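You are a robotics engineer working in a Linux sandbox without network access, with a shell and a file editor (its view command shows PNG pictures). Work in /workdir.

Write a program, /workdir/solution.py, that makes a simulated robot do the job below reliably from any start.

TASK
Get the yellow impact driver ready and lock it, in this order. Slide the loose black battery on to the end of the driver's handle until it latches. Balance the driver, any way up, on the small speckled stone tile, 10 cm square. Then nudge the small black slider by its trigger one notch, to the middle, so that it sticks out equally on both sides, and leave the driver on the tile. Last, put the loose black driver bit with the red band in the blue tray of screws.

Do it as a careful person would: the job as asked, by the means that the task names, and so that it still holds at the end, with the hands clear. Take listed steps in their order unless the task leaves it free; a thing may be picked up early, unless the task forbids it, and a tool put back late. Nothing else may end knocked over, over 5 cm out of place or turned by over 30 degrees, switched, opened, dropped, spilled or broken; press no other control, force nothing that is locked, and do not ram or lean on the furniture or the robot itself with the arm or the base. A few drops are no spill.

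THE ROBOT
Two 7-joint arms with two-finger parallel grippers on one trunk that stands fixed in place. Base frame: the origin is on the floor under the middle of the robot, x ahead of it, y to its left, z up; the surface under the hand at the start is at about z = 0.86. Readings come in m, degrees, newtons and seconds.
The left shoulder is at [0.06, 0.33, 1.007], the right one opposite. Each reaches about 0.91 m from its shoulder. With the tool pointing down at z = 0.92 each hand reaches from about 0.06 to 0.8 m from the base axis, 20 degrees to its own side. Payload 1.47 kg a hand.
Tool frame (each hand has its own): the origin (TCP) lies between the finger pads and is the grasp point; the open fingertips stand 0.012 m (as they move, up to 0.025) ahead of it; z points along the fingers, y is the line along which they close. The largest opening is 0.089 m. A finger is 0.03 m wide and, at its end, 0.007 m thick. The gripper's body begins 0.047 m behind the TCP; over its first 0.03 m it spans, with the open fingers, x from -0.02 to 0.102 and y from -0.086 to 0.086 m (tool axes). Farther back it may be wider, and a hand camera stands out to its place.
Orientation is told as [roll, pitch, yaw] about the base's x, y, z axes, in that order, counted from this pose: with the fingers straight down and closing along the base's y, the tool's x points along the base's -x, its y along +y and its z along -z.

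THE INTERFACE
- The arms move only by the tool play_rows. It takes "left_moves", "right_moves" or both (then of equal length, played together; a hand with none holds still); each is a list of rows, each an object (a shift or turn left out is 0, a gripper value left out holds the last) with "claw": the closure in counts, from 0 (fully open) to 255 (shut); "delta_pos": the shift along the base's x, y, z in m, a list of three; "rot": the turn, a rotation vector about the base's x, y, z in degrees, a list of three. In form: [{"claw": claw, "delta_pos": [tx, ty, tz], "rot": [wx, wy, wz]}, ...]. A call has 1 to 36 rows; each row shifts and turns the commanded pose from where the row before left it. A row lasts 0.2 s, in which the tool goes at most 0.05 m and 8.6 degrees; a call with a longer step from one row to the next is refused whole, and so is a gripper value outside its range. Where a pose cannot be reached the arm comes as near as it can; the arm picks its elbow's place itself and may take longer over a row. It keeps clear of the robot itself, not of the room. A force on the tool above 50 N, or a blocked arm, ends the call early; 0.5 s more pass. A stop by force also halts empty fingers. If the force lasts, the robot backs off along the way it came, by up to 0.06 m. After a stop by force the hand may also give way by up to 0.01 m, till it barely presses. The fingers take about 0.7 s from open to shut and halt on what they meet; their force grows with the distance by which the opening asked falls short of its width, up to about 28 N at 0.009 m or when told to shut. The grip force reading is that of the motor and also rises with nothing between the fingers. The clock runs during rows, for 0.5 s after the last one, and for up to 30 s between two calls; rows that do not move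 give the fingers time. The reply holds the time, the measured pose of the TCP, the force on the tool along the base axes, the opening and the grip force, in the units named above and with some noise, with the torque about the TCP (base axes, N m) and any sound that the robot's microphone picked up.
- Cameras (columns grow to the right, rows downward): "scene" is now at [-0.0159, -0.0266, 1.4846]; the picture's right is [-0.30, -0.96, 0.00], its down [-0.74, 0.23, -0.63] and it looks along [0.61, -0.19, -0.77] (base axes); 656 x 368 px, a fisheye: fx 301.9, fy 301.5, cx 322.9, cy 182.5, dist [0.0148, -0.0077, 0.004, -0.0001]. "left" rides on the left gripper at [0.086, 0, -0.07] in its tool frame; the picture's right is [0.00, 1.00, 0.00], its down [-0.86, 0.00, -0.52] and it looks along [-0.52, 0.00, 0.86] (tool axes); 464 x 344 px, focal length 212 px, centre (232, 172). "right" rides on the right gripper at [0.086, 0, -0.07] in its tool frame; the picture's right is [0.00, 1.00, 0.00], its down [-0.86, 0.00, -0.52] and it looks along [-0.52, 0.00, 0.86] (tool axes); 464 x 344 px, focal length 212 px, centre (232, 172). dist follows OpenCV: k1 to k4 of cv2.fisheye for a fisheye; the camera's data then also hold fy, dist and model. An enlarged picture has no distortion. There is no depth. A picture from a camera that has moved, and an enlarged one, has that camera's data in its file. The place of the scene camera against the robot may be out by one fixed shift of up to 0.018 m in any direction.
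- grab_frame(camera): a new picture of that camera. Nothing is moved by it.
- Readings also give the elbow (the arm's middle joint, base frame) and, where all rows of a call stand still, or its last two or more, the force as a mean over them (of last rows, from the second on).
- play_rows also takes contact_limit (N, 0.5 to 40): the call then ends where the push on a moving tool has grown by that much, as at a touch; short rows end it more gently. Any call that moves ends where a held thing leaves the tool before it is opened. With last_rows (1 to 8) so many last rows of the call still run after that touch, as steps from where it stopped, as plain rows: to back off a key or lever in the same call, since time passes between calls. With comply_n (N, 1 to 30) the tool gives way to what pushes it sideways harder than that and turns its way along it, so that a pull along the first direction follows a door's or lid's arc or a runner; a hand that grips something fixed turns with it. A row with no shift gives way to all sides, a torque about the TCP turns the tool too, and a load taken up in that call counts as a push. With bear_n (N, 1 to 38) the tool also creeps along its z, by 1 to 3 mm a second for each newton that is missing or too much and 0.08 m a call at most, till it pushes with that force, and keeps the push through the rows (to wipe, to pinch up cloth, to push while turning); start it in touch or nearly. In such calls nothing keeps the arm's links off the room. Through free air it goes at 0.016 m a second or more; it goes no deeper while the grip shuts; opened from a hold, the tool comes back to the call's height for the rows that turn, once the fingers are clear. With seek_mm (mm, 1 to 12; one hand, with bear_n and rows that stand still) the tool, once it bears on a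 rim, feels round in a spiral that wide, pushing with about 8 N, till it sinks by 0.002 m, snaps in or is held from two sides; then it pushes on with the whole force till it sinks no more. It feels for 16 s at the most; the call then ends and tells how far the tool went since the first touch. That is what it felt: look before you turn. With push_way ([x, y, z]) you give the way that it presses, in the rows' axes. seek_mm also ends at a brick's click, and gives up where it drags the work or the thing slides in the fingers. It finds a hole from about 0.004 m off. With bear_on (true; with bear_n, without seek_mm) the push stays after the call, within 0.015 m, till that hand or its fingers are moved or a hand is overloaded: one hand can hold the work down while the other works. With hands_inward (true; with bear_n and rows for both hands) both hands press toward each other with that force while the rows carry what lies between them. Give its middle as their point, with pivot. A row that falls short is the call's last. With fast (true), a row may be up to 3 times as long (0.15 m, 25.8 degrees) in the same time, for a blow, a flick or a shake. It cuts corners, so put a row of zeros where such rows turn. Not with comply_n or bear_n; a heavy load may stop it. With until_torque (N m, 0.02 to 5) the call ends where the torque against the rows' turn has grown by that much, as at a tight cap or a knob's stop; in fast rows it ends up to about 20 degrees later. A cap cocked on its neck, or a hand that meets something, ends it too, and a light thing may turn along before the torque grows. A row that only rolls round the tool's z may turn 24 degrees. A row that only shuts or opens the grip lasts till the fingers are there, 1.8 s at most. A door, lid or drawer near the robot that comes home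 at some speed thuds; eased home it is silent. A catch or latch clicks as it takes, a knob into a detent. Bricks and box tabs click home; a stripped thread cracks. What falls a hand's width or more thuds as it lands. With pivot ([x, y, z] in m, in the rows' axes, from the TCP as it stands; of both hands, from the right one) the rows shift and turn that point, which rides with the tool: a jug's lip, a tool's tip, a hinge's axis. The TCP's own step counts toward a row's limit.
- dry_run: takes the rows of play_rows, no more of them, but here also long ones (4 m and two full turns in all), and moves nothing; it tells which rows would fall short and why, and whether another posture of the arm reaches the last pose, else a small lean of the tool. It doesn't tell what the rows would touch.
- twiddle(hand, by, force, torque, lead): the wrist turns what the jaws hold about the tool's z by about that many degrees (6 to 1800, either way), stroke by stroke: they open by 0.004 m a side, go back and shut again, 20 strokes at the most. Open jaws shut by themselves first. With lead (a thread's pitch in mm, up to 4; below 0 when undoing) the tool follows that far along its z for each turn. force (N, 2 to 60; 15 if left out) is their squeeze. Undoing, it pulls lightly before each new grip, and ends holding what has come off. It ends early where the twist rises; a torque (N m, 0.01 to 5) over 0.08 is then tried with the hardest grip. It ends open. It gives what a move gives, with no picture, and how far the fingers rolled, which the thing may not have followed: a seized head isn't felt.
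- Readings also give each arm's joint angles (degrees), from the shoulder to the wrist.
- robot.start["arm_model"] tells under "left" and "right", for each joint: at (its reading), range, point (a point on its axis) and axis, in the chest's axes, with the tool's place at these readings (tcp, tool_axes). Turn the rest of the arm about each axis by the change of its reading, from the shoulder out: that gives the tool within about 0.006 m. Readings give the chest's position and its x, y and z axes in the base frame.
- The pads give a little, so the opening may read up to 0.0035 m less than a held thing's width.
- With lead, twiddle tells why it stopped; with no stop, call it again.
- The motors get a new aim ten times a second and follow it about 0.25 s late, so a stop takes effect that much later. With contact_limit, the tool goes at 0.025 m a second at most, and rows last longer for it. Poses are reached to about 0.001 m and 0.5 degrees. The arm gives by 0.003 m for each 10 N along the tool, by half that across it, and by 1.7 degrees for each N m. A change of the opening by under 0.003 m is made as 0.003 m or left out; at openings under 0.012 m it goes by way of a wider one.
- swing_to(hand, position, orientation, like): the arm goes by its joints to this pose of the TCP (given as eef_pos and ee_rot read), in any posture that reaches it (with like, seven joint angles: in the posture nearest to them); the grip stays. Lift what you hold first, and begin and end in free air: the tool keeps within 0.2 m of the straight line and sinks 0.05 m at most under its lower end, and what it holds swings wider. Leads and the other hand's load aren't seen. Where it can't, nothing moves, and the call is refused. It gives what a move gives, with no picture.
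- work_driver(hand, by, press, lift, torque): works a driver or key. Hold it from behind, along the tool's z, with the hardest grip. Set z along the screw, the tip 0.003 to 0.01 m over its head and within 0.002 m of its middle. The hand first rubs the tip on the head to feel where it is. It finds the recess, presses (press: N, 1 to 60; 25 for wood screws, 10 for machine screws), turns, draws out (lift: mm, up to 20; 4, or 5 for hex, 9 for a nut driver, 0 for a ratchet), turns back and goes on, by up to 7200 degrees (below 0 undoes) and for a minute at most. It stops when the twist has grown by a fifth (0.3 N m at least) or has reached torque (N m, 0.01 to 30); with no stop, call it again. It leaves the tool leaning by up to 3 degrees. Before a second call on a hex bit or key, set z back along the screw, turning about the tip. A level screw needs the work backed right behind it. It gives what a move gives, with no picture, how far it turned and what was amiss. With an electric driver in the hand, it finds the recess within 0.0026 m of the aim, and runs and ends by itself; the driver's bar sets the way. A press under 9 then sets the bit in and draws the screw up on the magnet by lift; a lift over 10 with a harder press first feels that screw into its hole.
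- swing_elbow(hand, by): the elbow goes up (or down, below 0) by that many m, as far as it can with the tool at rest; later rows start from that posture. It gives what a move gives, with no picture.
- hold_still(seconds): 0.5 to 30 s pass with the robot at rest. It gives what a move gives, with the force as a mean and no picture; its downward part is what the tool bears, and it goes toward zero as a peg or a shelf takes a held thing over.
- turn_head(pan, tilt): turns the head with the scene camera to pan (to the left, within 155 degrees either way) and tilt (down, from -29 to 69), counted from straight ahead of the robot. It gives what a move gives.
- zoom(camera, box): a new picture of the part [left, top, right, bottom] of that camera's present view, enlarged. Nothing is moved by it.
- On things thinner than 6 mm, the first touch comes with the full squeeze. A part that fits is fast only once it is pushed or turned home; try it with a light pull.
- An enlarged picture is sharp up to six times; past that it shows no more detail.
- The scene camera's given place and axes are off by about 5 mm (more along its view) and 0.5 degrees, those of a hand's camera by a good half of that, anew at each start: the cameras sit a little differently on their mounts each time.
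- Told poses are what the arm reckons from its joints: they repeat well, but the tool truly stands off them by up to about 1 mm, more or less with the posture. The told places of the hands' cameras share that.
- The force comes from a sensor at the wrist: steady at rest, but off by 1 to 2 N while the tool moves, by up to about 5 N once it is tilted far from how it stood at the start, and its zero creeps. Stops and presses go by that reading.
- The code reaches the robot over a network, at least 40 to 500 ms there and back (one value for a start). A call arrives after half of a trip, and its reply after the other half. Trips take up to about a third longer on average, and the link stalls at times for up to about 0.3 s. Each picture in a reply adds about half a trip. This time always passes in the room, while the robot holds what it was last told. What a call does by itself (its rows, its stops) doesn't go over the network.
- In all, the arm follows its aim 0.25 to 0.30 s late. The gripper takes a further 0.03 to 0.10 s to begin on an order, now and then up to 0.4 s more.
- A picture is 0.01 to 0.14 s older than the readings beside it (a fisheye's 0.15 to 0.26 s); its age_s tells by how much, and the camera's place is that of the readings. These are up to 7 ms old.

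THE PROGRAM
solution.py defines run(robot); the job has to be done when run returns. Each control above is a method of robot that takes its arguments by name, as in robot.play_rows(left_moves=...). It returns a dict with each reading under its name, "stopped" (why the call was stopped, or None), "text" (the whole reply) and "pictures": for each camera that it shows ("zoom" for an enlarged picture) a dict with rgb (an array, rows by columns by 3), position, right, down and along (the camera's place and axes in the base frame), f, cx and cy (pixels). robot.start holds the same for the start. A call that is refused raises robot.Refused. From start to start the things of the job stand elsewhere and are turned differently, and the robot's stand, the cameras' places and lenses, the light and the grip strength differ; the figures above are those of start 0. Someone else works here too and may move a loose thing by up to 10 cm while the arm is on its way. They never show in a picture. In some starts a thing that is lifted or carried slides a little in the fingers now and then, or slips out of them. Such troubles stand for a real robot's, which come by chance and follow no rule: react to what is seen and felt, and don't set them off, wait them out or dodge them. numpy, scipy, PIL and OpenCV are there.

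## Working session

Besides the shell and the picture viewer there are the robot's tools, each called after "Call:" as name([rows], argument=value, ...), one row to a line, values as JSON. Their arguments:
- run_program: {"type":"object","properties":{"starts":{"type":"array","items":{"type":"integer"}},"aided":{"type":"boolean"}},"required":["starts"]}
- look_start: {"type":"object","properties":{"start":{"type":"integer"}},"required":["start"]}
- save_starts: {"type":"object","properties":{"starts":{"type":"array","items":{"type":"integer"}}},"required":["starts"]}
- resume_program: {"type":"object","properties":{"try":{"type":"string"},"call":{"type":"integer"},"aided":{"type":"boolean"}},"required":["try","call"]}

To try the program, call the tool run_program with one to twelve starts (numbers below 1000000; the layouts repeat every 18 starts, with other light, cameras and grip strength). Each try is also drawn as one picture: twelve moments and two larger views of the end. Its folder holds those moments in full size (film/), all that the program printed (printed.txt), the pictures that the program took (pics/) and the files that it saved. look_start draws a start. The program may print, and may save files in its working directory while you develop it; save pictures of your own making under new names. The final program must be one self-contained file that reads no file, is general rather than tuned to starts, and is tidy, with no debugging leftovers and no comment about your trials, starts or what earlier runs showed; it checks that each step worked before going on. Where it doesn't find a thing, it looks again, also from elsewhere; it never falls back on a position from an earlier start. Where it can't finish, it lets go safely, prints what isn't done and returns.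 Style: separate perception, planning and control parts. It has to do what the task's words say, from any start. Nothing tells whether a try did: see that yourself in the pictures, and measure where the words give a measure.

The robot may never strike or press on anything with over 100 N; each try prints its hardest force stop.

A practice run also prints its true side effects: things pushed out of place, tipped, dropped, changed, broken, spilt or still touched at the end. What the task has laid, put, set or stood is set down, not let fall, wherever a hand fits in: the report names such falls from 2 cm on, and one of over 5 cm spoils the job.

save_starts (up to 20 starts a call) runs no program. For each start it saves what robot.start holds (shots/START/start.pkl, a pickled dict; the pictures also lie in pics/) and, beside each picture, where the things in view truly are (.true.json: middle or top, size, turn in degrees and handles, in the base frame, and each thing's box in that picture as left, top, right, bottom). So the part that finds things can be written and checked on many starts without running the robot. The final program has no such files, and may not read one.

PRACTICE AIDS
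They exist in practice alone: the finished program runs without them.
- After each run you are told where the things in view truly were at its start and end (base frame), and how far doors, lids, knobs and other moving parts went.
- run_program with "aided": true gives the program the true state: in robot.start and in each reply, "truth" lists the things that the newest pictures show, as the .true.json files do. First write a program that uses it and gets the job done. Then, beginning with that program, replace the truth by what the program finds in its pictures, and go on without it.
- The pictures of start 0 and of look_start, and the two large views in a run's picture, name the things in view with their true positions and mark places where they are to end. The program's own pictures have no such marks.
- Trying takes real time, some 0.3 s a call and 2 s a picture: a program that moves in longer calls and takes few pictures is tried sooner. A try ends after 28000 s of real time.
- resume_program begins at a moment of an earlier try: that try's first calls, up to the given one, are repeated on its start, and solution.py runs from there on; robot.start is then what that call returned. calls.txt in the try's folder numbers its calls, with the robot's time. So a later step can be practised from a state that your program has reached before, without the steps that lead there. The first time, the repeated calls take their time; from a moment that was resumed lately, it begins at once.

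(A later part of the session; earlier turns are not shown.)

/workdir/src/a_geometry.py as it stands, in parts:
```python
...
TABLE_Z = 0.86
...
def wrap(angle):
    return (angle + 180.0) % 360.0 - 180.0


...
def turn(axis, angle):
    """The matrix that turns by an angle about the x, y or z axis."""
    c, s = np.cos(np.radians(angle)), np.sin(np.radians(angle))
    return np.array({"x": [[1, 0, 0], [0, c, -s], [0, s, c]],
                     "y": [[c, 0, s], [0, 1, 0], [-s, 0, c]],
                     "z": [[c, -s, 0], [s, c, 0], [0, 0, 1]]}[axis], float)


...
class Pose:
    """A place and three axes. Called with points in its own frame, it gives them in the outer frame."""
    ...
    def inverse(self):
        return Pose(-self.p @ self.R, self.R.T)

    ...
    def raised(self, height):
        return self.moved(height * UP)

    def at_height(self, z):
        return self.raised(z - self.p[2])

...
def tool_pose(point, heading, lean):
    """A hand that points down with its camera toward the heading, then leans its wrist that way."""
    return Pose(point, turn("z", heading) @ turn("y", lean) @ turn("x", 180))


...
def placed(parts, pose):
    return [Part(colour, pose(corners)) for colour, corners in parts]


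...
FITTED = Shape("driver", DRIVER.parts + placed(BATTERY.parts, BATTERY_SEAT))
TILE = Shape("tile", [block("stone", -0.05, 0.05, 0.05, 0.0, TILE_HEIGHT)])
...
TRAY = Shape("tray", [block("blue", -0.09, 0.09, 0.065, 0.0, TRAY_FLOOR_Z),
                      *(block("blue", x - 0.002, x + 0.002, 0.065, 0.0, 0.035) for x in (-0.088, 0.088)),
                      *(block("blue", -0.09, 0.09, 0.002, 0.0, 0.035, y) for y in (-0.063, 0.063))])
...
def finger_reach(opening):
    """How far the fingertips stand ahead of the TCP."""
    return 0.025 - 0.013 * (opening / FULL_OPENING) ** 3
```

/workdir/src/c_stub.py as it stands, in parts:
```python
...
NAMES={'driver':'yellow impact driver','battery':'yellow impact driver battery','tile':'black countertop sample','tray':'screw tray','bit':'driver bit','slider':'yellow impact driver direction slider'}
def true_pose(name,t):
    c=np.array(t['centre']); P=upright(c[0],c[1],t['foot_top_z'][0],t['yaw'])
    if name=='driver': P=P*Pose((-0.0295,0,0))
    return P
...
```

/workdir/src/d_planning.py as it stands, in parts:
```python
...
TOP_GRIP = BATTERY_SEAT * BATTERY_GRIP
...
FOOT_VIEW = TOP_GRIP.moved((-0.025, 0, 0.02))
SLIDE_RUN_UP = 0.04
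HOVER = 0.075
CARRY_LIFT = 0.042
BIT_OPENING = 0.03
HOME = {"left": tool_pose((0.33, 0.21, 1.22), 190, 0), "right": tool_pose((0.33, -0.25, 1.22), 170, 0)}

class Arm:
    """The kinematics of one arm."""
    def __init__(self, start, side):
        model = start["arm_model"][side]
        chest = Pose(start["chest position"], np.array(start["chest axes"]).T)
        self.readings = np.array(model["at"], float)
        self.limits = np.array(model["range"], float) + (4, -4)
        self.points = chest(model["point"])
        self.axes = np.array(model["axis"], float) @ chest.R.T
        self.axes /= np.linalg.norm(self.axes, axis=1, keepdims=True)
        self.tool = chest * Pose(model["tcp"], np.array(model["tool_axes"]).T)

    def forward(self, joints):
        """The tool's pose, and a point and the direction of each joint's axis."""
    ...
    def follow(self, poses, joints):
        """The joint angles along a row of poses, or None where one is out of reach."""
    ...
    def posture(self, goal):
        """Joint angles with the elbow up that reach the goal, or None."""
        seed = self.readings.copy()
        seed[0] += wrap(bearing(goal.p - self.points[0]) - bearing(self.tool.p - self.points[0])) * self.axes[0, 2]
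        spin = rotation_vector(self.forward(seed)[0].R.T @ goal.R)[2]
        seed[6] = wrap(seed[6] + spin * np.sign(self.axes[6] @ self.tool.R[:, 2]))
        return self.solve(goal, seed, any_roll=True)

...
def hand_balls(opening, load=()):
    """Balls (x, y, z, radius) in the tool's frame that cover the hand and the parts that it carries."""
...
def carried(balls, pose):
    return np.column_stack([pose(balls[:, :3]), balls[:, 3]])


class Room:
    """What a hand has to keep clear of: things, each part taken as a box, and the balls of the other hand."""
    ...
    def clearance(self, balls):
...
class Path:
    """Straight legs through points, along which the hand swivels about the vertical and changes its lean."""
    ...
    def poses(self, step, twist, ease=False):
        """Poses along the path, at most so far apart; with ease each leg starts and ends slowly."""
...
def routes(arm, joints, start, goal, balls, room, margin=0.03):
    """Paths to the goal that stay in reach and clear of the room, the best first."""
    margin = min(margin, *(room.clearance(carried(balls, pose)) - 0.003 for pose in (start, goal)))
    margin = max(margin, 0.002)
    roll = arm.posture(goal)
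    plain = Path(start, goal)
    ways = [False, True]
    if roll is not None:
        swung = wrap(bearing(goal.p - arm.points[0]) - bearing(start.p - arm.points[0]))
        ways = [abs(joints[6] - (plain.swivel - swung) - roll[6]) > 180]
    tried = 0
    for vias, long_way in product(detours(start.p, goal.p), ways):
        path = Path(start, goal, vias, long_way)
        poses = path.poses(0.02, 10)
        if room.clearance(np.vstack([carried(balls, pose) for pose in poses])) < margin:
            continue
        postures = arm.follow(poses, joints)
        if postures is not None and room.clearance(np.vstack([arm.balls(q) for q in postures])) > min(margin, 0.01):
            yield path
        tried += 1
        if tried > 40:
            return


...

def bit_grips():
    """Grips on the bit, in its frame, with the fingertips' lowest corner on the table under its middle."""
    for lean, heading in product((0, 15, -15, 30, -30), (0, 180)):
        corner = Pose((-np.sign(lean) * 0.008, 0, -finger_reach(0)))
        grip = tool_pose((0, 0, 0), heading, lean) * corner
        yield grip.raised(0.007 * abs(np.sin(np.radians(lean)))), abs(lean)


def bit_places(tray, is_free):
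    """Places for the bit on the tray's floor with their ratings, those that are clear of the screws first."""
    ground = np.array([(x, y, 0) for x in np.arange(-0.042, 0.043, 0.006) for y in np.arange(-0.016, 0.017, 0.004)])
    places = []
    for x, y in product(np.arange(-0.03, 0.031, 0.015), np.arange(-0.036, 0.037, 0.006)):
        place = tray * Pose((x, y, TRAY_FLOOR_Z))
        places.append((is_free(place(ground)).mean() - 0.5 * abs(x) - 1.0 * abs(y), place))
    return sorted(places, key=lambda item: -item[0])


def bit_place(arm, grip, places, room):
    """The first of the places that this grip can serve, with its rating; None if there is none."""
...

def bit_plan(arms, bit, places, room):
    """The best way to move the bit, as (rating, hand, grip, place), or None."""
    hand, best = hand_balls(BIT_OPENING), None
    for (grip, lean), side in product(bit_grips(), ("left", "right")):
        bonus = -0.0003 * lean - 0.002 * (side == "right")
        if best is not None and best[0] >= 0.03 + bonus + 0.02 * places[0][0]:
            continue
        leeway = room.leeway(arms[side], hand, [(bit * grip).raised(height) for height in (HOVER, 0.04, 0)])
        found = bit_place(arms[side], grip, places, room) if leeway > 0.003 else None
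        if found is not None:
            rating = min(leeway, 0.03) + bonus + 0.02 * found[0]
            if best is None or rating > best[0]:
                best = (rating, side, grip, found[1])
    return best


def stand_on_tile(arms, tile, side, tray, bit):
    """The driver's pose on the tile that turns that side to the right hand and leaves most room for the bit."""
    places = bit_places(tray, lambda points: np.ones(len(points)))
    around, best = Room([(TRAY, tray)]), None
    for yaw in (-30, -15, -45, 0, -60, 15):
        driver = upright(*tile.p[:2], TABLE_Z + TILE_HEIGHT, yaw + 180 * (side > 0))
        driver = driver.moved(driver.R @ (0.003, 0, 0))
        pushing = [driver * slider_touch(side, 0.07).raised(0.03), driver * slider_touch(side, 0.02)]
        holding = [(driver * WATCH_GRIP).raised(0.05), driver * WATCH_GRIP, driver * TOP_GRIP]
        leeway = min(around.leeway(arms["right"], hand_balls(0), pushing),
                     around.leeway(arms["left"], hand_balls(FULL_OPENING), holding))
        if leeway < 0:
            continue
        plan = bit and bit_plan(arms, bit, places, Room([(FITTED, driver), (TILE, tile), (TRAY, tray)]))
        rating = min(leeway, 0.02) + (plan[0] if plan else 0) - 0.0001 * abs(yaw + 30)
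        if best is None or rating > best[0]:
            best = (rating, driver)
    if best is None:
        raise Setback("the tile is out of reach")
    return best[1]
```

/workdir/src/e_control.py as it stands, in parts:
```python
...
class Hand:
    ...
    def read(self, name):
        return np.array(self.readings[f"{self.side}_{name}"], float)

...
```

```bash
cd /workdir && cat src/c_stub.py src/z_dev.py dev/build.sh dev/exp1.py dev/plan_test.py
```

```text
import pickle
def project(p,P):
    d=np.atleast_2d(P)-p['position']
    x,y,z=d@p['right'],d@p['down'],d@p['along']
    if p.get('model')=='fisheye':
        r=np.hypot(x,y); th=np.arctan2(r,z); k=p['dist']
        td=th*(1+k[0]*th**2+k[1]*th**4+k[2]*th**6+k[3]*th**8)
        return np.column_stack([p['cx']+p['f']*td*x/r,p['cy']+p['fy']*td*y/r])
    return np.column_stack([p['cx']+p['f']*x/z,p['cy']+p['f']*y/z])
NAMES={'driver':'yellow impact driver','battery':'yellow impact driver battery','tile':'black countertop sample','tray':'screw tray','bit':'driver bit','slider':'yellow impact driver direction slider'}
def true_pose(name,t):
    c=np.array(t['centre']); P=upright(c[0],c[1],t['foot_top_z'][0],t['yaw'])
    if name=='driver': P=P*Pose((-0.0295,0,0))
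    return P
class Eyes:
    def __init__(s,robot): s.r=robot; s.n=0; s.T={}; s.surveyed=None
    def note(s,r):
        for t in r.get('truth',[]):
            for k,v in NAMES.items():
                if t['name']==v: s.T[k]=t
    def save(s,tag,**kw):
        s.n+=1; pickle.dump(dict(tag=tag,truth=dict(s.T),**kw),open('d%03d_%s.pkl'%(s.n,tag),'wb'))
    def shot(s,cam,pts,margin):
        r=s.r.grab_frame(camera=cam); s.note(r); p=r['pictures'][cam]
        uv=project(p,pts); H,W=p['rgb'].shape[:2]
        lo,hi=np.clip(uv.min(0),0,(W,H)),np.clip(uv.max(0),0,(W,H)); c=(lo+hi)/2; h=np.maximum((hi-lo)/2*margin,25)
        hw=min(max(h[0],h[1]*W/H),W/2); hh=hw*H/W
        u=np.clip(c[0],hw,W-hw); v=np.clip(c[1],hh,H-hh)
        r=s.r.zoom(camera=cam,box=[int(u-hw),int(v-hh),int(u+hw),int(v+hh)]); s.note(r)
        return p,r['pictures']['zoom']
    def find(s,shape):
        if shape.name in('driver','tile') and (shape.name=='driver' or s.surveyed!='driver' and s.surveyed!='battery'):
            ps={}
            s.T={}
            r=s.r.zoom(camera='scene',box=[139,0,507,368]); s.note(r); ps['scene']=r['pictures']['zoom']
            for c in('left','right'):
                r=s.r.grab_frame(camera=c); s.note(r); ps[c]=r['pictures'][c]
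            s.save('survey',**ps)
        s.surveyed=shape.name
        if shape.name not in s.T: raise Setback('cannot see '+shape.name)
        t=s.T[shape.name]
        if t['tilt']>8: print('TILTED',shape.name,t); raise SystemExit
        return true_pose(shape.name,t)
    def look(s,cam,shape,guess,front=()):
        old=s.T.pop(shape.name,None)
        p,z=s.shot(cam,guess(np.vstack([q.corners for q in shape.parts])),1.3)
        s.save('look_%s_%s'%(shape.name,cam),p=p,z=z,guess=(guess.p,guess.R),nparts=len(shape.parts))
        if shape.name not in s.T: print('   not in truth',shape.name); s.T[shape.name]=old
        P=true_pose(shape.name,s.T[shape.name])
        if apart(P,guess)>0.02 or s.T[shape.name]['tilt']>8: print('   MOVED',shape.name,guess.p,guess.yaw,s.T[shape.name]); return None
        return P
    def look_at_foot(s,guess,tool):
        r=s.r.grab_frame(camera='left'); s.note(r); p=r['pictures']['left']
        r=s.r.zoom(camera='left',box=[82,0,382,222]); s.note(r)
        s.save('foot',p=p,z=r['pictures']['zoom'],tool=(tool.p,tool.R))
        print('   foot',s.T['driver']['centre'],s.T['driver']['yaw'],s.T['driver']['tilt'],'batt in tool',tool.inverse()(s.T['battery']['centre']).round(4),s.T['battery']['tilt'])
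        return true_pose('driver',s.T['driver'])
    def slider_offset(s,driver,hidden_side=0):
        p,z=s.shot('left',driver([[0,-0.03,0.058],[0,0.03,0.058]]),2.0)
        s.save('slider',z=z,guess=(driver.p,driver.R),hidden=hidden_side)
        return -s.T['slider']['now']
    def bare_table(s,driver): return lambda pts: np.ones(len(pts))
    def free_floor(s,tray): return lambda pts: np.ones(len(pts))

# ---- DEV
import traceback,time
_play=Hand.play
def play(self,rows,touch=None):
    try:
        r=_play(self,rows,touch)
    finally:
        r0=self.readings
        ex=[l for l in r0['text'].split('\n') if l.startswith('heard')]
        P=self.pose
        LOG.write('%6.1f %s n%d p%s h%.0f F%s M%s w%.4f q%s %s %s\n'%(r0['time_s'],self.side[0],len(rows),P.p.round(4).tolist(),bearing(P.R[:,1])+90,self.read('contact_force').tolist(),self.read('moment').tolist(),self.opening,self.read('joint angles').round().astype(int).tolist(),ex or '',(r0['stopped'] or '')[:110])); LOG.flush()
    return r
Hand.play=play
LOG=open('log.txt','w')
def _wrap(name):
    f=getattr(Job,name)
    def g(self,*a,**k):
        LOG.write('== %s %s\n'%(name,[getattr(x,'name',getattr(x,'side',x if isinstance(x,(int,float)) else '')) for x in a])); t=time.process_time()
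        r=f(self,*a,**k)
        if name=='slide_battery': print('   slide',a,r)
        return r
    setattr(Job,name,g)
for _n in 'survey approach take lift set_down let_go move_driver hold_handle fetch_battery slide_battery balance_driver steady_driver nudge_slider stow_bit'.split(): _wrap(_n)
_lift=Job.lift
def lift(self,hand,h,w):
    def inh():
        T={t['name']:t for t in self.robot.grab_frame(camera=hand.side).get('truth',[])}
        t=T.get('yellow impact driver battery')
        return t and (hand.pose.inverse()(t['centre']).round(4).tolist(),t['tilt'])
    a=inh(); _lift(self,hand,h,w); print('   in hand',a,inh())
Job.lift=lift
def trouble(self,e):
    LOG.write('!! %s\n'%e); LOG.write(' '.join(l.split(', in ')[-1] for l in traceback.format_exc().split('\n') if l.startswith('  File'))+'\n')
    self.n_trouble=getattr(self,'n_trouble',0)+1
    if self.n_trouble>=MAXT: raise SystemExit
Job.trouble=trouble
MAXT=4
def run(robot):
    try: Job(robot).run()
    except SystemExit: print('gave up')
    print('cpu',round(time.process_time()))
#!/bin/bash
cd /workdir/src
case $1 in
 aided) cat a_geometry.py c_stub.py d_planning.py e_control.py f_job.py z_dev.py;;
 dev) cat a_geometry.py c_perception.py d_planning.py e_control.py f_job.py z_dev.py;;
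 final) cat a_geometry.py c_perception.py d_planning.py e_control.py f_job.py;;
esac > /workdir/solution.py
cd /workdir; python -c "import ast;ast.parse(open('solution.py').read())"; wc -l solution.py

def reseat(J):
    hand,driver=J.left,J.at['driver']
    hand.move(driver*TOP_GRIP.moved((0.02,0,0.025))); hand.lower_to_touch(0.035,2.5)
    slid=driver.inverse()(hand.pose.p)[2]-0.206
    if slid>0.003:
        hand.unload(); load=hand.load; hand.release(0.08); hand.move(driver*TOP_GRIP.moved((0.02,0,0))); hand.grip(0.074); hand.load=load
    print('reseat',round(slid,4)); hand.move(hand.pose.raised(0.012))
def attempt(J,run,side,press,yaw=0,pitch=0):
    hand,driver=J.left,J.at['driver']; rear=-driver.R[:,0]
    start=driver*Pose((run,side,0.012+FOOT_TOP_Z),turn('z',yaw)@turn('y',pitch))*BATTERY_GRIP
    hand.move(start); hand.move(start)
    hand.lower_to_touch(0.022,2.5)
    x0=driver.inverse()(hand.pose.p).round(4)
    hand.shift((run-0.011)*rear)
    for i in range(8):
        f=hand.force()[2]+4
        if abs(f-press)<0.6: break
        hand.shift(np.clip(0.0005*(f-press),-0.002,0.002)*UP)
    heard=None; fs=[]
    while (hand.pose.p-driver.p)@rear<0.007:
        r=hand.shift(0.002*rear); f=np.array(r['left_contact_force'])-hand.empty_force; fs.append((round(float(f@-rear),1),round(float(f[2]+4),1)))
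        if 'heard' in r['text']: heard=driver.inverse()(hand.pose.p).round(4); break
        if f@-rear>16: break
    f=hand.force().round(1)
    print('ATT side',side,'press',press,'x0',x0,'F',f,'heard',heard,fs[-5:])
    if heard is not None: raise SystemExit
    hand.move(hand.pose.raised(0.018))
def run(robot):
    J=Job(robot); robot.turn_head(pan=0,tilt=54); J.survey(); J.hold_handle(); J.fetch_battery()
    J.at['driver']=J.eyes.look_at_foot(J.at['driver'],J.left.pose)
    reseat(J)
    pan=robot.start['head pan, tilt'][0]
    L=[(0.03,0,p) for p in (1,2,3,4,5,7,10)] if pan<0 else [(0.03,s*(1 if pan>10 else -1),10) for s in (0.008,0.006,0.005,0.004,0.003,0.002,0)]
    try:
        for a in L: attempt(J,*a)
    except SystemExit: pass
import json,time,sys
exec(''.join(open('/workdir/src/'+f).read() for f in ['a_geometry.py','c_stub.py','d_planning.py','e_control.py']))
for s in map(int,sys.argv[1:]):
    st=pickle.load(open(f'/workdir/shots/{s}/start.pkl','rb')); T={}
    for c in ['scene','right','left']:
        for t in json.load(open(f'/workdir/shots/{s}/pics/000_{c}.true.json'))['things']:
            for k,v in NAMES.items():
                if t['name']==v and k!='slider': T[k]=true_pose(k,t)
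    arms={h:Arm(st,h) for h in('left','right')}
    t0=time.time(); others=[(TILE,T['tile']),(TRAY,T['tray'])]
    lw=fitting_leeway(arms,T['driver'],T['battery'],others); msg=''
    if lw<0.004:
        site=fitting_site(arms,T['battery'],others+[(BIT,T['bit'])],lambda p:np.ones(len(p)))
        g=foot_grip(arms,T['driver'],site,Room(others+[(BATTERY,T['battery'])]))
        msg='site %s %.0f %s %s'%(site.p.round(3),site.yaw,g[0],g[1].R[:,2].round(2))
    t1=time.time()
    d=stand_on_tile(arms,T['tile'],-1,T['tray'],T['bit']); t2=time.time()
    pl=bit_plan(arms,T['bit'],bit_places(T['tray'],lambda p:np.ones(len(p))),Room(others+[(FITTED,d)]))
    print(s,'%.4f'%lw,msg,'yaw %.0f'%d.yaw,pl and ('%.4f'%pl[0],pl[1],pl[2].R[:,2].round(2).tolist(),round(pl[2].yaw),pl[3].p.round(3).tolist()),'t %.1f %.1f'%(t1-t0,t2-t1))
```

```bash
cd /workdir && ls runs/015_start5 runs/017_start13 && tail -30 runs/015_start5/log.txt | cut -c1-260 && cat runs/015_start5/printed.txt | head -30
```

```text
runs/015_start5:
calls.txt
d001_survey.pkl
d002_look_driver_right.pkl
d003_look_battery_left.pkl
d004_foot.pkl
d005_foot.pkl
d006_foot.pkl
d007_foot.pkl
d008_slider.pkl
d009_survey.pkl
d010_look_driver_left.pkl
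d011_survey.pkl
d012_look_driver_left.pkl
d013_survey.pkl
d014_look_driver_left.pkl
film
film.png
log.txt
pics
printed.txt
solution.py

runs/017_start13:
calls.txt
d001_survey.pkl
d002_look_driver_right.pkl
d003_look_battery_left.pkl
d004_foot.pkl
film
film.png
log.txt
pics
printed.txt
solution.py
== lift ['left', np.float64(0.04200000000000004), 14.0]
 288.0 l n3 p[0.4211, -0.1008, 1.1076] h179 F[0.3, 0.3, -13.4] M[-0.08, 0.15, -0.02] w0.0740 q[35, 8, 23, 90, -20, 73, -119]  
!! the left hand has no free way
run g balance_driver travel
== let_go []
== set_down ['left', '']
 299.2 l n2 p[0.4217, -0.1004, 1.0783] h179 F[0.3, 0.2, -12.9] M[-0.03, 0.18, -0.01] w0.0740 q[35, 7, 23, 96, -21, 68, -117]  
 302.4 l n14 p[0.4212, -0.1009, 1.0652] h179 F[0.7, 0.4, -10.3] M[-0.03, 0.15, -0.03] w0.0740 q[34, 7, 23, 98, -21, 66, -117]  stopped in row 12 (left hand): the force on the tool changed by as much as was asked; the commanded pose now l
 304.6 l n1 p[0.4217, -0.1009, 1.0651] h179 F[0.3, 0.3, -8.3] M[-0.05, 0.32, -0.03] w0.0740 q[34, 7, 23, 98, -21, 66, -117]  
 306.6 l n1 p[0.4215, -0.101, 1.0652] h179 F[0.7, 0.0, -5.8] M[-0.02, 0.41, -0.01] w0.0740 q[34, 7, 23, 98, -21, 66, -117]  
 308.7 l n1 p[0.4217, -0.101, 1.0651] h179 F[0.7, -0.1, -2.7] M[0.02, 0.43, 0.0] w0.0740 q[34, 7, 23, 97, -21, 66, -117]  
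 310.8 l n1 p[0.4211, -0.101, 1.0652] h179 F[1.7, 0.3, 1.7] M[0.0, 0.45, -0.01] w0.0740 q[34, 7, 23, 98, -21, 66, -117]  
 312.9 l n1 p[0.4212, -0.1009, 1.0652] h179 F[2.0, 0.0, 2.4] M[-0.07, 0.36, -0.03] w0.0740 q[34, 7, 23, 98, -21, 66, -117]  
 317.1 l n1 p[0.4201, -0.0996, 1.0631] h179 F[0.0, 0.1, 1.2] M[-0.03, 0.08, 0.0] w0.0803 q[34, 6, 23, 99, -21, 65, -116]  
 318.2 l n1 p[0.419, -0.0995, 1.0634] h179 F[0.2, 0.3, 1.1] M[-0.05, 0.09, -0.01] w0.0884 q[34, 6, 23, 99, -21, 65, -116]  
 319.5 l n2 p[0.4212, -0.1006, 1.1187] h179 F[0.3, 0.3, 1.0] M[-0.06, 0.1, -0.02] w0.0884 q[35, 7, 24, 89, -21, 74, -119]  
== survey []
 322.3 l n9 p[0.3298, 0.2101, 1.2203] h190 F[0.2, 0.3, 0.9] M[-0.05, 0.03, 0.0] w0.0884 q[24, -27, 0, 100, 0, 107, -146]  
== balance_driver []
 324.0 l n1 p[0.3301, 0.2097, 1.2204] h190 F[0.0, -0.3, 0.7] M[0.05, 0.01, -0.01] w0.0884 q[24, -27, 0, 100, 0, 107, -146]  
== approach ['left', 'driver', '']
 327.5 l n9 p[0.3716, -0.1, 1.1227] h179 F[0.3, 0.3, 1.0] M[-0.06, 0.1, -0.02] w0.0884 q[34, 2, 28, 94, -19, 75, -116]  
 329.9 l n2 p[0.4214, -0.1021, 1.1158] h179 F[0.4, 0.4, 1.1] M[-0.08, 0.12, -0.03] w0.0884 q[33, 8, 26, 88, -21, 74, -119]  
== take ['left', 'driver', '', 0.074]
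 332.6 l n2 p[0.4224, -0.1015, 1.0658] h179 F[0.8, 0.5, 1.4] M[-0.08, 0.19, -0.03] w0.0884 q[32, 8, 26, 97, -22, 67, -117]  
 335.3 l n1 p[0.4223, -0.1015, 1.0659] h179 F[0.4, 0.9, 1.7] M[-0.05, 0.19, -0.09] w0.0740 q[32, 8, 26, 97, -22, 67, -117]  
== lift ['left', np.float64(0.04200000000000004), 14.0]
 337.9 l n3 p[0.4229, -0.1022, 1.1086] h179 F[0.6, 0.3, -13.4] M[-0.07, 0.22, -0.02] w0.0740 q[33, 8, 26, 89, -21, 74, -119]  
!! the left hand has no free way
run g balance_driver travel
   in hand ([0.0023, -0.0002, 0.0063], 0) ([0.0019, -0.0006, 0.007], 0)
   foot [0.391, -0.099, 0.948] 179.0 0 batt in tool [0.0021 0.0002 0.0065] 0
   slide (0,) False
   foot [0.39, -0.099, 0.948] 179.0 0 batt in tool [ 0.0021 -0.0002  0.007 ] 0
   slide (0,) False
   foot [0.39, -0.099, 0.948] 179.0 0 batt in tool [ 0.0024 -0.0002  0.0064] 1
   slide (0.002,) False
   foot [0.39, -0.099, 0.948] 179.0 0 batt in tool [0.0018 0.0003 0.0069] 0
   slide (-0.002,) True
The battery is latched.
   in hand ([0.0026, -0.0005, 0.0072], 0) ([0.003, 0.0, 0.0067], 0)
Setback: the left hand has no free way.
   in hand ([0.0013, -0.0002, 0.0062], 0) ([0.0016, -0.0002, 0.0061], 0)
Setback: the left hand has no free way.
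   in hand ([0.0011, 0.0002, 0.0059], 0) ([0.0011, -0.0004, 0.0054], 0)
Setback: the left hand has no free way.
   in hand ([0.0017, -0.0005, 0.0067], 0) ([0.0013, 0.0001, 0.0065], 0)
Setback: the left hand has no free way.
gave up
cpu 30
```

View /workdir/start0/pics/000_scene.png

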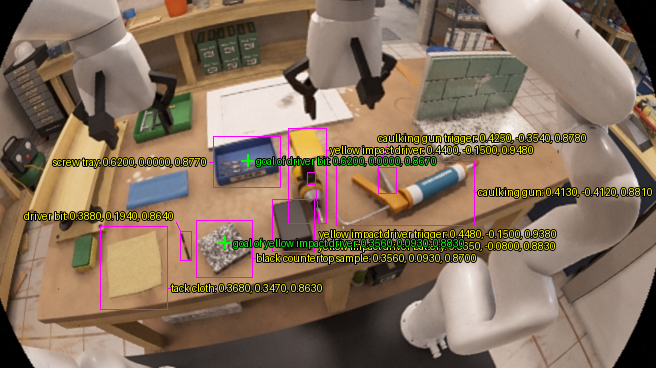

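```bash
cd /workdir && grep -n " r " runs/015_start5/log.txt | tail -8 | cut -c1-200; cat > dev/t_route.py <<'EOF'
import json,time,sys
exec(''.join(open('/workdir/src/'+f).read() for f in ['a_geometry.py','c_stub.py','d_planning.py','e_control.py']))
s=5
st=pickle.load(open(f'/workdir/shots/{s}/start.pkl','rb')); T={}
for c in ['scene','right','left']:
    for t in json.load(open(f'/workdir/shots/{s}/pics/000_{c}.true.json'))['things']:
        for k,v in NAMES.items():
            if t['name']==v and k!='slider': T[k]=true_pose(k,t)
arms={h:Arm(st,h) for h in('left','right')}
for side in (-1,1):
    d=stand_on_tile(arms,T['tile'],side,T['tray'],T['bit'])
    print(T['tile'].p,T['tray'].p,d.p,d.yaw)
    start=T['driver'].raised(CARRY_LIFT)*TOP_GRIP; goal=d.at_height(TABLE_Z+CARRY_LIFT)*TOP_GRIP
    joints=np.array([35,8,23,90,-20,73,-119.])
    room=Room([(TILE,T['tile']),(TRAY,T['tray'])],carried(hand_balls(0.089),HOME['right']))
    balls=hand_balls(0.074,placed(FITTED.parts,TOP_GRIP.inverse()))
    print('clear',[room.clearance(carried(balls,p)) for p in (start,goal)], arms['left'].posture(goal))
    for lw in (False,True):
        path=Path(start,goal,[],lw); poses=path.poses(0.02,10)
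        print(lw,path.swivel,room.clearance(np.vstack([carried(balls,p) for p in poses])),(arms['left'].follow(poses,joints) or [None])[-1])
    print([ (p.points.round(2).tolist(),p.swivel) for p,_ in zip(routes(arms['left'],joints,start,goal,balls,room),range(3))])
EOF
python dev/t_route.py; grep -n dry_run runs/015_start5/calls.txt | tail -8 | cut -c1-300
```

```text
10:  19.7 r n2 p[0.431, -0.0994, 0.976] h270 F[-0.5, 0.8, -1.0] M[0.1, 0.04, 0.0] w0.0888 q[31, -6, -27, 142, 76, 71, 47]  
11:  21.6 r n1 p[0.4306, -0.0997, 0.976] h-90 F[-0.8, 0.8, -0.1] M[0.13, 0.42, -0.06] w0.0507 q[31, -6, -27, 142, 76, 71, 47]  
126: 182.5 r n1 p[0.4307, -0.0999, 0.9769] h-90 F[-0.9, 1.4, -1.0] M[0.06, 0.03, -0.05] w0.0548 q[31, -6, -27, 141, 76, 73, 49]  
127: 183.8 r n1 p[0.4307, -0.0999, 0.9769] h-90 F[-0.8, 1.3, -1.0] M[0.06, 0.03, -0.05] w0.0888 q[31, -6, -27, 141, 76, 73, 49]  
128: 185.8 r n3 p[0.4295, -0.1831, 1.026] h269 F[-0.7, 1.1, -1.2] M[0.1, 0.03, -0.03] w0.0888 q[23, -14, -33, 139, 63, 80, 54]  
129: 187.1 r n3 p[0.429, -0.2115, 1.1166] h269 F[-0.5, 1.1, -1.3] M[0.11, 0.03, -0.01] w0.0888 q[20, -20, -33, 131, 58, 87, 66]  
147: 214.8 r n2 p[0.427, -0.2768, 1.1604] h269 F[-0.4, 1.1, -1.3] M[0.12, 0.04, 0.01] w0.0888 q[17, -17, -40, 121, 54, 99, 68]  
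149: 223.0 r n36 p[0.3315, -0.2506, 1.2201] h170 F[0.1, -0.3, -0.1] M[0.05, 0.01, 0.0] w0.0888 q[69, -36, -28, 100, -17, 112, -131]  
[0.398 0.199 0.86 ] [0.57 0.05 0.86] [0.40059808 0.1975     0.88      ] -29.999999999999996
clear [np.float64(0.022939561976634937), np.float64(0.022500000000000093)] [ 36.2542346   -4.18018848 -12.53802573  96.68064299  -3.14754524
 107.26501913  -6.48654674]
False 150.0 0.022500000000000093 [ 20.03564781  -3.971281     2.89851444  96.429702    -2.2970517
 107.492285    -7.41038746]
True -210.0 0.022500000000000093 None
[]
[0.398 0.199 0.86 ] [0.57 0.05 0.86] [0.39510222 0.19977646 0.88      ] 165.0
clear [np.float64(0.022939561976634937), np.float64(0.022500000000000093)] [  35.12353117  -39.63158145   -8.54681427  134.03050525  -10.66222824
   65.9456559  -164.68889347]
False -15.0 0.022500000000000093 [  28.48598728  -39.23964492   -3.91919547  134.23696059   -6.42923052
   65.31753485 -168.29754009]
True 345.0 0.01434533713050634 None
[([[0.42, -0.1, 1.11], [0.4, 0.2, 1.11]], -15.0), ([[0.42, -0.1, 1.11], [0.4, 0.2, 1.11]], -15.0), ([[0.42, -0.1, 1.11], [0.41, 0.0, 1.11], [0.4, 0.2, 1.11]], -15.0)]
31:31 37.4 s dry_run
194:194 215.0 s dry_run
196:196 223.2 s dry_run
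202:202 227.6 s dry_run
228:228 271.5 s dry_run
234:234 275.9 s dry_run
262:262 319.7 s dry_run
268:268 324.2 s dry_run
```

```bash
cd /workdir && python - <<'EOF'
import re
p='src/d_planning.py'; s=open(p).read()
s=s.replace("""        self.tool = chest * Pose(model["tcp"], np.array(model["tool_axes"]).T)
""","""        self.tool = chest * Pose(model["tcp"], np.array(model["tool_axes"]).T)
        self.roll_sense = np.sign(self.axes[6] @ self.tool.R[:, 2])
""")
s=s.replace("seed[6] = wrap(seed[6] + spin * np.sign(self.axes[6] @ self.tool.R[:, 2]))","seed[6] = wrap(seed[6] + spin * self.roll_sense)")
s=s.replace("ways = [abs(joints[6] - (plain.swivel - swung) - roll[6]) > 180]","ways = [abs(joints[6] - arm.roll_sense * (plain.swivel - swung) - roll[6]) > 180]")
open(p,'w').write(s)
EOF
echo 'print([(h,a.roll_sense) for h,a in arms.items()])' >> dev/t_route.py; python dev/t_route.py | cut -c1-200
```

```text
[0.398 0.199 0.86 ] [0.57 0.05 0.86] [0.40059808 0.1975     0.88      ] -29.999999999999996
clear [np.float64(0.022939561976634937), np.float64(0.022500000000000093)] [ 36.2542346   -4.18018848 -12.53802573  96.68064299  -3.14754524
 107.26501913  -6.48654674]
False 150.0 0.022500000000000093 [ 20.03564781  -3.971281     2.89851444  96.429702    -2.2970517
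 107.492285    -7.41038746]
True -210.0 0.022500000000000093 None
[([[0.42, -0.1, 1.11], [0.4, 0.2, 1.11]], 150.0), ([[0.42, -0.1, 1.11], [0.4, 0.2, 1.11]], 150.0), ([[0.42, -0.1, 1.11], [0.41, 0.07, 1.11], [0.4, 0.2, 1.11]], 150.0)]
[0.398 0.199 0.86 ] [0.57 0.05 0.86] [0.39510222 0.19977646 0.88      ] 165.0
clear [np.float64(0.022939561976634937), np.float64(0.022500000000000093)] [  35.12353117  -39.63158145   -8.54681427  134.03050525  -10.66222824
   65.9456559  -164.68889347]
False -15.0 0.022500000000000093 [  28.48598728  -39.23964492   -3.91919547  134.23696059   -6.42923052
   65.31753485 -168.29754009]
True 345.0 0.01434533713050634 None
[([[0.42, -0.1, 1.11], [0.4, 0.2, 1.11]], -15.0), ([[0.42, -0.1, 1.11], [0.4, 0.2, 1.11]], -15.0), ([[0.42, -0.1, 1.11], [0.41, 0.0, 1.11], [0.4, 0.2, 1.11]], -15.0)]
[('left', np.float64(-1.0)), ('right', np.float64(1.0))]
```

```bash
cd /workdir && for r in 016_start5 017_start5 017_start6 017_start7 017_start13; do echo "## $r"; cut -c1-260 runs/$r/printed.txt; done; grep -n "slide_battery" -A40 runs/015_start5/log.txt | tail -48 | cut -c1-170
```

```text
## 016_start5
   in hand ([0.0031, -0.0001, 0.0066], 0) ([0.0053, -0.0004, 0.0133], 2)
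   foot [0.391, -0.099, 0.948] 179.0 0 batt in tool [ 0.0087 -0.0003  0.019 ] 5
ATT run 0.03 side 0 press 8 0 0 x0 [ 0.0301 -0.0004  0.2199] F [-12.6   2.2   5.2] heard [-0.0028  0.0017  0.2199] holds True
    push [13.0, 13.8, 15.7, 17.4, 19.1, 20.3, 21.6, 21.8, 22.9, 23.9, 25.3, 25.6, 26.3, 26.9, 26.5, 27.2, 27.7, 28.4, 29.1, 29.3, 30.2]
## 017_start5
   in hand ([0.003, -0.0001, 0.0071], 0) ([0.0033, 0.0002, 0.0073], 0)
   foot [0.391, -0.1, 0.948] 179.0 0 batt in tool [ 0.0062 -0.0004  0.0126] 3
reseat 0.0065
ATT side 0 press 1 x0 [ 0.0299 -0.0004  0.2064] F [-0.8 -0.5 -3.3] heard None [(1.0, 0.9), (0.8, 0.9), (0.6, 0.7), (0.7, 1.0), (0.9, 0.6)]
ATT side 0 press 2 x0 [0.0297 0.0003 0.2063] F [-1.5 -0.6 -0.5] heard None [(1.6, 2.6), (2.1, 3.5), (1.8, 4.0), (1.6, 3.2), (2.2, 3.8)]
ATT side 0 press 3 x0 [0.0293 0.0005 0.2066] F [-1.2  0.2  0.1] heard [-0.0009 -0.0004  0.2066] [(1.9, 3.3), (1.8, 3.7), (2.0, 3.1), (2.0, 3.2), (1.4, 3.7)]
## 017_start6
   in hand ([0.0024, -0.0001, 0.0066], 0) ([0.0024, 0.0006, 0.006], 0)
   foot [0.391, -0.1, 0.948] 179.0 0 batt in tool [0.0052 0.0003 0.011 ] 1
reseat 0.0048
ATT side 0 press 1 x0 [2.98e-02 2.00e-04 2.05e-01] F [-0.   0.2 -3. ] heard None [(0.4, 0.5), (0.7, 0.5), (0.5, 0.6), (0.6, 0.8), (0.4, 0.9)]
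ATT side 0 press 2 x0 [0.0298 0.     0.2051] F [-1.   0.2 -3. ] heard None [(0.7, 0.4), (0.9, 1.0), (0.8, 0.8), (1.0, 1.2), (0.9, 1.1)]
ATT side 0 press 3 x0 [0.0299 0.     0.2048] F [-1.4  0.3 -0.4] heard None [(1.6, 3.3), (1.6, 3.7), (1.8, 3.6), (1.6, 3.9), (2.0, 3.8)]
ATT side 0 press 4 x0 [0.029  0.0007 0.205 ] F [-0.9 -0.   0.3] heard [-0.001   0.0012  0.2052] [(0.8, 3.0), (1.2, 3.0), (0.6, 3.6), (1.3, 3.6), (1.9, 4.4)]
## 017_start7
   in hand ([0.003, -0.0004, 0.0066], 0) ([0.0029, 0.0002, 0.0067], 0)
   foot [0.39, -0.1, 0.948] 179.0 0 batt in tool [ 0.0034 -0.      0.0064] 0
reseat 0.0047
ATT side -0.008 press 10 x0 [ 0.0292 -0.0074  0.2069] F [-2.3 -3.4  4.7] heard [-0.0009 -0.005   0.2065] [(5.0, 9.8), (4.2, 9.4), (4.4, 9.8), (4.6, 10.1), (2.1, 8.5)]
## 017_start13
   in hand ([0.0027, -0.0002, 0.0073], 0) ([0.0027, 0.0006, 0.0069], 0)
   foot [0.391, -0.099, 0.948] 179.0 0 batt in tool [0.0035 0.0002 0.0072] 0
reseat 0.0008
ATT side 0.008 press 10 x0 [0.0293 0.0076 0.2071] F [-4.5  1.7  4.9] heard None [(5.6, 8.4), (5.5, 8.2), (3.4, 8.4), (4.1, 8.5), (4.4, 8.5)]
ATT side 0.006 press 10 x0 [0.0292 0.0066 0.2065] F [-3.9  0.4  5.6] heard None [(4.4, 9.8), (4.2, 9.4), (4.2, 9.1), (4.0, 9.6), (3.7, 9.2)]
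ATT side 0.005 press 10 x0 [0.0299 0.0056 0.2068] F [-3.6 -0.6  4.7] heard None [(4.0, 9.2), (4.1, 10.2), (2.9, 8.7), (4.5, 10.4), (3.9, 8.7)]
Traceback (most recent call last):
  File "solution.py", line 1080, in run
    for a in L: attempt(J,*a)
                ~~~~~~~^^^^^^
  File "solution.py", line 1072, in attempt
    hand.move(hand.pose.raised(0.018))
    ~~~~~~~~~^^^^^^^^^^^^^^^^^^^^^^^^^
  File "solution.py", line 628, in move
    self.follow(Path(self.pose, goal), goal, touch)
    ~~~~~~~~~~~^^^^^^^^^^^^^^^^^^^^^^^^^^^^^^^^^^^^
  File "solution.py", line 624, in follow
    raise Setback(f"the {self.side} hand fell short")
<run_path>.Setback: the left hand fell short
91- 126.0 l n1 p[0.432, -0.1006, 1.0658] h179 F[-0.7, 0.4, -1.6] M[0.02, -0.02, 0.01] w0.0740 q[43, 8, 13, 96, -20, 66, -118]  
92- 128.0 l n1 p[0.4323, -0.1005, 1.0665] h179 F[-0.3, 0.2, -3.3] M[-0.05, 0.02, -0.01] w0.0740 q[43, 8, 13, 96, -20, 66, -118]  
93- 130.1 l n1 p[0.4321, -0.1013, 1.0688] h179 F[0.2, 0.2, -3.6] M[-0.05, 0.06, -0.01] w0.0740 q[43, 8, 13, 96, -20, 66, -118]  
94- 132.2 l n1 p[0.4323, -0.1012, 1.0693] h179 F[0.2, 0.3, -3.6] M[-0.06, 0.07, -0.01] w0.0740 q[43, 8, 13, 96, -20, 66, -118]  
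95- 134.2 l n1 p[0.4327, -0.1011, 1.0709] h179 F[0.3, 0.3, -3.7] M[-0.06, 0.09, -0.01] w0.0740 q[43, 8, 13, 95, -20, 66, -119]  
96- 136.3 l n1 p[0.4322, -0.1011, 1.0851] h179 F[0.5, 0.1, -3.5] M[-0.04, 0.11, 0.0] w0.0740 q[43, 8, 13, 93, -19, 69, -119]  
97- 137.2 l n1 p[0.4443, -0.1002, 1.0871] h179 F[0.1, 0.5, -2.3] M[-0.09, 0.11, -0.02] w0.0740 q[42, 9, 13, 91, -19, 68, -121]  
98:== slide_battery [-0.002]
99- 139.2 l n4 p[0.379, -0.0965, 1.0785] h179 F[0.3, 0.4, -3.6] M[-0.08, 0.08, -0.02] w0.0740 q[45, 2, 16, 100, -19, 69, -115]  
100- 140.1 l n1 p[0.3801, -0.0971, 1.0775] h179 F[0.4, 0.2, -3.1] M[-0.05, 0.12, -0.01] w0.0740 q[44, 2, 16, 101, -19, 68, -115]  
101- 142.9 l n15 p[0.3806, -0.0968, 1.0658] h179 F[-0.1, 0.1, -1.5] M[-0.05, -0.01, 0.01] w0.0740 q[44, 2, 16, 103, -19, 66, -114]  stopped in row 11 (left hand): the for
102- 143.8 l n1 p[0.3802, -0.0967, 1.0658] h179 F[1.0, -0.1, -0.3] M[-0.02, -0.04, -0.01] w0.0740 q[44, 2, 16, 103, -20, 66, -114]  
103- 145.1 l n3 p[0.4106, -0.0974, 1.0658] h179 F[-0.2, 0.7, 0.8] M[-0.01, 0.1, -0.01] w0.0740 q[43, 5, 15, 100, -20, 66, -117]  
104- 146.0 l n1 p[0.4111, -0.0976, 1.0658] h179 F[-1.5, 0.6, 0.6] M[0.04, -0.03, 0.03] w0.0740 q[43, 5, 15, 100, -20, 66, -117]  
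105- 146.9 l n1 p[0.4134, -0.0975, 1.0658] h179 F[-1.7, 0.6, 1.8] M[0.08, 0.12, 0.02] w0.0740 q[43, 5, 14, 99, -20, 65, -117]  
106- 147.8 l n1 p[0.4155, -0.0977, 1.0657] h179 F[-1.5, 0.1, 2.0] M[0.08, 0.24, 0.02] w0.0740 q[43, 5, 14, 99, -20, 65, -117]  
107- 148.7 l n1 p[0.4175, -0.0975, 1.0657] h179 F[-1.2, 0.0, 0.4] M[0.0, 0.11, 0.0] w0.0740 q[43, 6, 14, 99, -20, 65, -117]  
108- 149.6 l n1 p[0.4195, -0.0975, 1.0657] h179 F[-1.1, -0.1, -0.1] M[0.01, 0.0, 0.0] w0.0740 q[43, 6, 14, 98, -20, 65, -118]  
109- 150.5 l n1 p[0.4207, -0.0986, 1.0662] h179 F[-1.2, -1.9, 0.6] M[-0.25, 0.11, 0.03] w0.0740 q[42, 6, 14, 98, -20, 65, -118] ['heard: snap'] 
110- 151.4 l n1 p[0.4206, -0.0987, 1.0662] h179 F[-1.1, -1.6, -0.8] M[-0.22, 0.09, -0.01] w0.0740 q[42, 6, 14, 98, -20, 65, -118]  
111- 153.4 l n1 p[0.4206, -0.0988, 1.0662] h179 F[-0.9, -2.0, -2.3] M[-0.3, 0.04, 0.01] w0.0740 q[42, 6, 14, 98, -20, 65, -118]  
112- 155.5 l n1 p[0.4206, -0.0987, 1.0662] h179 F[-0.8, -2.0, -3.5] M[-0.34, 0.03, -0.05] w0.0740 q[42, 6, 14, 98, -20, 65, -118]  
113- 157.5 l n1 p[0.4207, -0.0989, 1.0662] h179 F[-1.9, -2.3, -5.2] M[-0.46, -0.06, 0.05] w0.0740 q[42, 6, 14, 98, -20, 65, -118]  
114- 159.6 l n1 p[0.4204, -0.0986, 1.0663] h179 F[-0.9, -2.7, -7.2] M[-0.43, -0.07, 0.01] w0.0740 q[42, 6, 14, 98, -20, 65, -118]  
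115- 162.8 l n1 p[0.4208, -0.0987, 1.0662] h179 F[-1.9, -2.4, -5.8] M[-0.32, 0.02, 0.12] w0.0740 q[42, 6, 14, 98, -20, 65, -118]  
116- 164.9 l n1 p[0.4205, -0.0987, 1.0663] h179 F[-1.3, -2.1, -4.6] M[-0.43, -0.01, 0.02] w0.0740 q[42, 6, 14, 98, -20, 65, -118]  
117- 167.0 l n1 p[0.4208, -0.0988, 1.0662] h179 F[-2.1, -2.1, -2.4] M[-0.29, 0.08, 0.05] w0.0740 q[42, 6, 14, 98, -20, 65, -118]  
118- 169.0 l n1 p[0.4208, -0.0988, 1.0662] h179 F[-2.2, -2.0, -2.1] M[-0.23, 0.09, 0.02] w0.0740 q[42, 6, 14, 98, -20, 65, -118]  
119- 171.1 l n1 p[0.4205, -0.0988, 1.0663] h179 F[-1.7, -1.7, -1.0] M[-0.33, 0.01, 0.07] w0.0740 q[42, 6, 14, 98, -20, 65, -118]  
120- 174.2 l n1 p[0.4202, -0.0988, 1.0665] h179 F[0.4, 0.0, 1.0] M[-0.01, 0.11, 0.0] w0.0803 q[42, 6, 14, 98, -20, 65, -118]  
121- 175.3 l n1 p[0.4202, -0.0989, 1.0664] h179 F[0.4, 0.0, 0.9] M[-0.02, 0.11, 0.0] w0.0884 q[42, 6, 14, 98, -20, 65, -118]  
122- 176.2 l n1 p[0.3996, -0.0971, 1.0648] h179 F[0.3, 0.4, 0.3] M[-0.08, 0.06, -0.02] w0.0884 q[43, 4, 15, 101, -20, 66, -116]  
123-== take ['left', 'driver', '', 0.074]
124- 178.2 l n1 p[0.4195, -0.0996, 1.0668] h179 F[0.1, 0.3, 1.1] M[-0.06, 0.08, -0.02] w0.0884 q[42, 6, 15, 97, -20, 66, -118]  
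125- 181.4 l n1 p[0.4196, -0.0996, 1.067] h179 F[0.8, 0.3, 3.9] M[0.05, 0.16, 0.02] w0.0740 q[42, 6, 15, 97, -20, 66, -118]  
126- 182.5 r n1 p[0.4307, -0.0999, 0.9769] h-90 F[-0.9, 1.4, -1.0] M[0.06, 0.03, -0.05] w0.0548 q[31, -6, -27, 141, 76, 73, 49]  
127- 183.8 r n1 p[0.4307, -0.0999, 0.9769] h-90 F[-0.8, 1.3, -1.0] M[0.06, 0.03, -0.05] w0.0888 q[31, -6, -27, 141, 76, 73, 49]  
128- 185.8 r n3 p[0.4295, -0.1831, 1.026] h269 F[-0.7, 1.1, -1.2] M[0.1, 0.03, -0.03] w0.0888 q[23, -14, -33, 139, 63, 80, 54]  
129- 187.1 r n3 p[0.429, -0.2115, 1.1166] h269 F[-0.5, 1.1, -1.3] M[0.11, 0.03, -0.01] w0.0888 q[20, -20, -33, 131, 58, 87, 66]  
130-== balance_driver []
131-== lift ['left', np.float64(0.04200000000000004), 14.0]
132- 189.6 l n3 p[0.4196, -0.1002, 1.1083] h179 F[0.3, 0.1, -13.2] M[-0.05, 0.14, -0.01] w0.0740 q[43, 7, 15, 90, -19, 73, -120]  
133-!! the left hand has no free way
134-run g balance_driver travel
135-== let_go []
136-== set_down ['left', '']
137- 194.4 l n2 p[0.4191, -0.099, 1.0784] h179 F[0.5, 0.0, -13.1] M[0.0, 0.19, 0.01] w0.0740 q[42, 6, 15, 96, -20, 68, -118]  
138- 197.3 l n14 p[0.4187, -0.0989, 1.0671] h179 F[0.3, 0.4, -10.1] M[0.06, 0.15, -0.01] w0.0740 q[42, 6, 15, 98, -20, 66, -118]  stopped in row 11 (left hand): the force
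```

```bash
cd /workdir && python - <<'EOF'
p='src/d_planning.py'; s=open(p).read()
old=s[s.index("def bit_grips():"):s.index("def bit_places(")]
new='''def bit_grips():
    """Grips on the bit, in its frame, with the fingertips' lowest corner on the table, and what each costs."""
    grips = []
    for lean, roll, along, heading in product((0, 15, -15, 30, -30), (0, 9, -9), (0, 0.018, -0.018), (0, 180)):
        corner = Pose((-np.sign(lean) * 0.008, 0, -finger_reach(0)))
        grip = Pose((along, 0, 0), turn("x", roll)) * tool_pose((0, 0, 0), heading, lean) * corner
        grips.append((0.0003 * abs(lean) + 0.0015 * abs(roll) + 0.4 * abs(along),
                      grip.raised(0.007 * abs(np.sin(np.radians(lean))))))
    return sorted(grips, key=lambda item: item[0])


'''
s=s.replace(old,new)
old=s[s.index("def bit_plan("):s.index("def stand_on_tile(")]
new='''def bit_plan(arms, bit, places, room):
    """The best way to move the bit, as (rating, hand, grip, place), or None."""
    hand, best = hand_balls(BIT_OPENING), None
    for (cost, grip), side in product(bit_grips(), ("left", "right")):
        bonus = 0.03 - cost - 0.002 * (side == "right")
        if best is not None and best[0] >= 0.02 + bonus + 0.02 * places[0][0]:
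            continue
        leeway = room.leeway(arms[side], hand, [(bit * grip).raised(height) for height in (HOVER, 0.04, 0)])
        found = bit_place(arms[side], grip, places, room) if leeway > 0.003 else None
        if found is not None:
            rating = 2 * min(leeway, 0.01) + bonus + 0.02 * found[0]
            if best is None or rating > best[0]:
                best = (rating, side, grip, found[1])
    return best


'''
s=s.replace(old,new)
s=s.replace("BIT_OPENING = 0.03\n","BIT_OPENING = 0.024\n")
s=s.replace("SLIDE_RUN_UP = 0.04\n","SLIDE_RUN_UP = 0.035\n")
open(p,'w').write(s)
EOF
python dev/plan_test.py 0 1 2 3 4 5 6 7 8 9 10 11 12 13 14 15 16 17
```

```text
0 0.0089  yaw -45 ('0.0687', 'left', [0.0, 0.0, -1.0], 180, [0.62, 0.03, 0.864]) t 0.0 2.8
1 0.0089  yaw -30 ('0.0697', 'left', [0.0, -0.0, -1.0], 0, [0.572, 0.054, 0.864]) t 0.0 0.9
2 0.0089  yaw -15 ('0.0700', 'left', [0.0, -0.0, -1.0], 0, [0.529, 0.117, 0.864]) t 0.0 0.1
3 0.0089  yaw -30 ('0.0700', 'left', [0.0, -0.0, -1.0], 0, [0.57, -0.0, 0.864]) t 0.0 0.1
4 0.0089  yaw -15 ('0.0680', 'right', [0.0, -0.0, -1.0], 0, [0.53, 0.043, 0.864]) t 0.0 0.2
5 0.0089  yaw -30 ('0.0700', 'left', [0.0, 0.0, -1.0], 180, [0.57, 0.05, 0.864]) t 0.0 0.1
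6 0.0089  yaw -30 ('0.0700', 'left', [0.0, -0.0, -1.0], 0, [0.57, 0.05, 0.864]) t 0.0 0.1
7 0.0089  yaw -30 ('0.0700', 'left', [0.0, 0.0, -1.0], 180, [0.57, 0.05, 0.864]) t 0.0 0.1
8 0.0089  yaw -30 ('0.0680', 'right', [0.0, -0.0, -1.0], 0, [0.62, 0.05, 0.864]) t 0.0 0.2
9 0.0089  yaw -30 ('0.0700', 'left', [0.0, -0.0, -1.0], 0, [0.62, 0.05, 0.864]) t 0.0 0.1
10 -1.0000 site [ 0.43 -0.1   0.86] 180 right [ 0.  0. -1.] yaw -15 ('0.0700', 'left', [0.0, -0.0, -1.0], 0, [0.62, 0.1, 0.864]) t 0.5 1.1
11 -1.0000 site [ 0.39 -0.16  0.86] -165 right [ 0.  0. -1.] yaw -30 ('0.0700', 'left', [0.0, -0.0, -1.0], 0, [0.505, -0.048, 0.864]) t 0.4 0.1
12 0.0089  yaw -30 ('0.0680', 'right', [0.0, -0.0, -1.0], 0, [0.62, -0.0, 0.864]) t 0.0 0.8
13 0.0089  yaw -30 ('0.0700', 'left', [0.0, -0.0, -1.0], 0, [0.57, 0.05, 0.864]) t 0.0 0.1
14 -1.0000 site [ 0.43 -0.12  0.86] 180 right [ 0.  0. -1.] yaw -15 ('0.0697', 'left', [0.0, -0.0, -1.0], 0, [0.57, 0.02, 0.864]) t 0.5 1.3
15 0.0089  yaw -30 ('0.0680', 'right', [0.0, -0.0, -1.0], 0, [0.62, -0.0, 0.864]) t 0.0 0.1
16 0.0089  yaw -30 ('0.0555', 'left', [0.26, -0.0, -0.97], 0, [0.575, -0.019, 0.864]) t 0.0 6.4
17 0.0089  yaw -30 ('0.0697', 'left', [0.0, -0.0, -1.0], 0, [0.57, 0.08, 0.864]) t 0.0 0.5
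```

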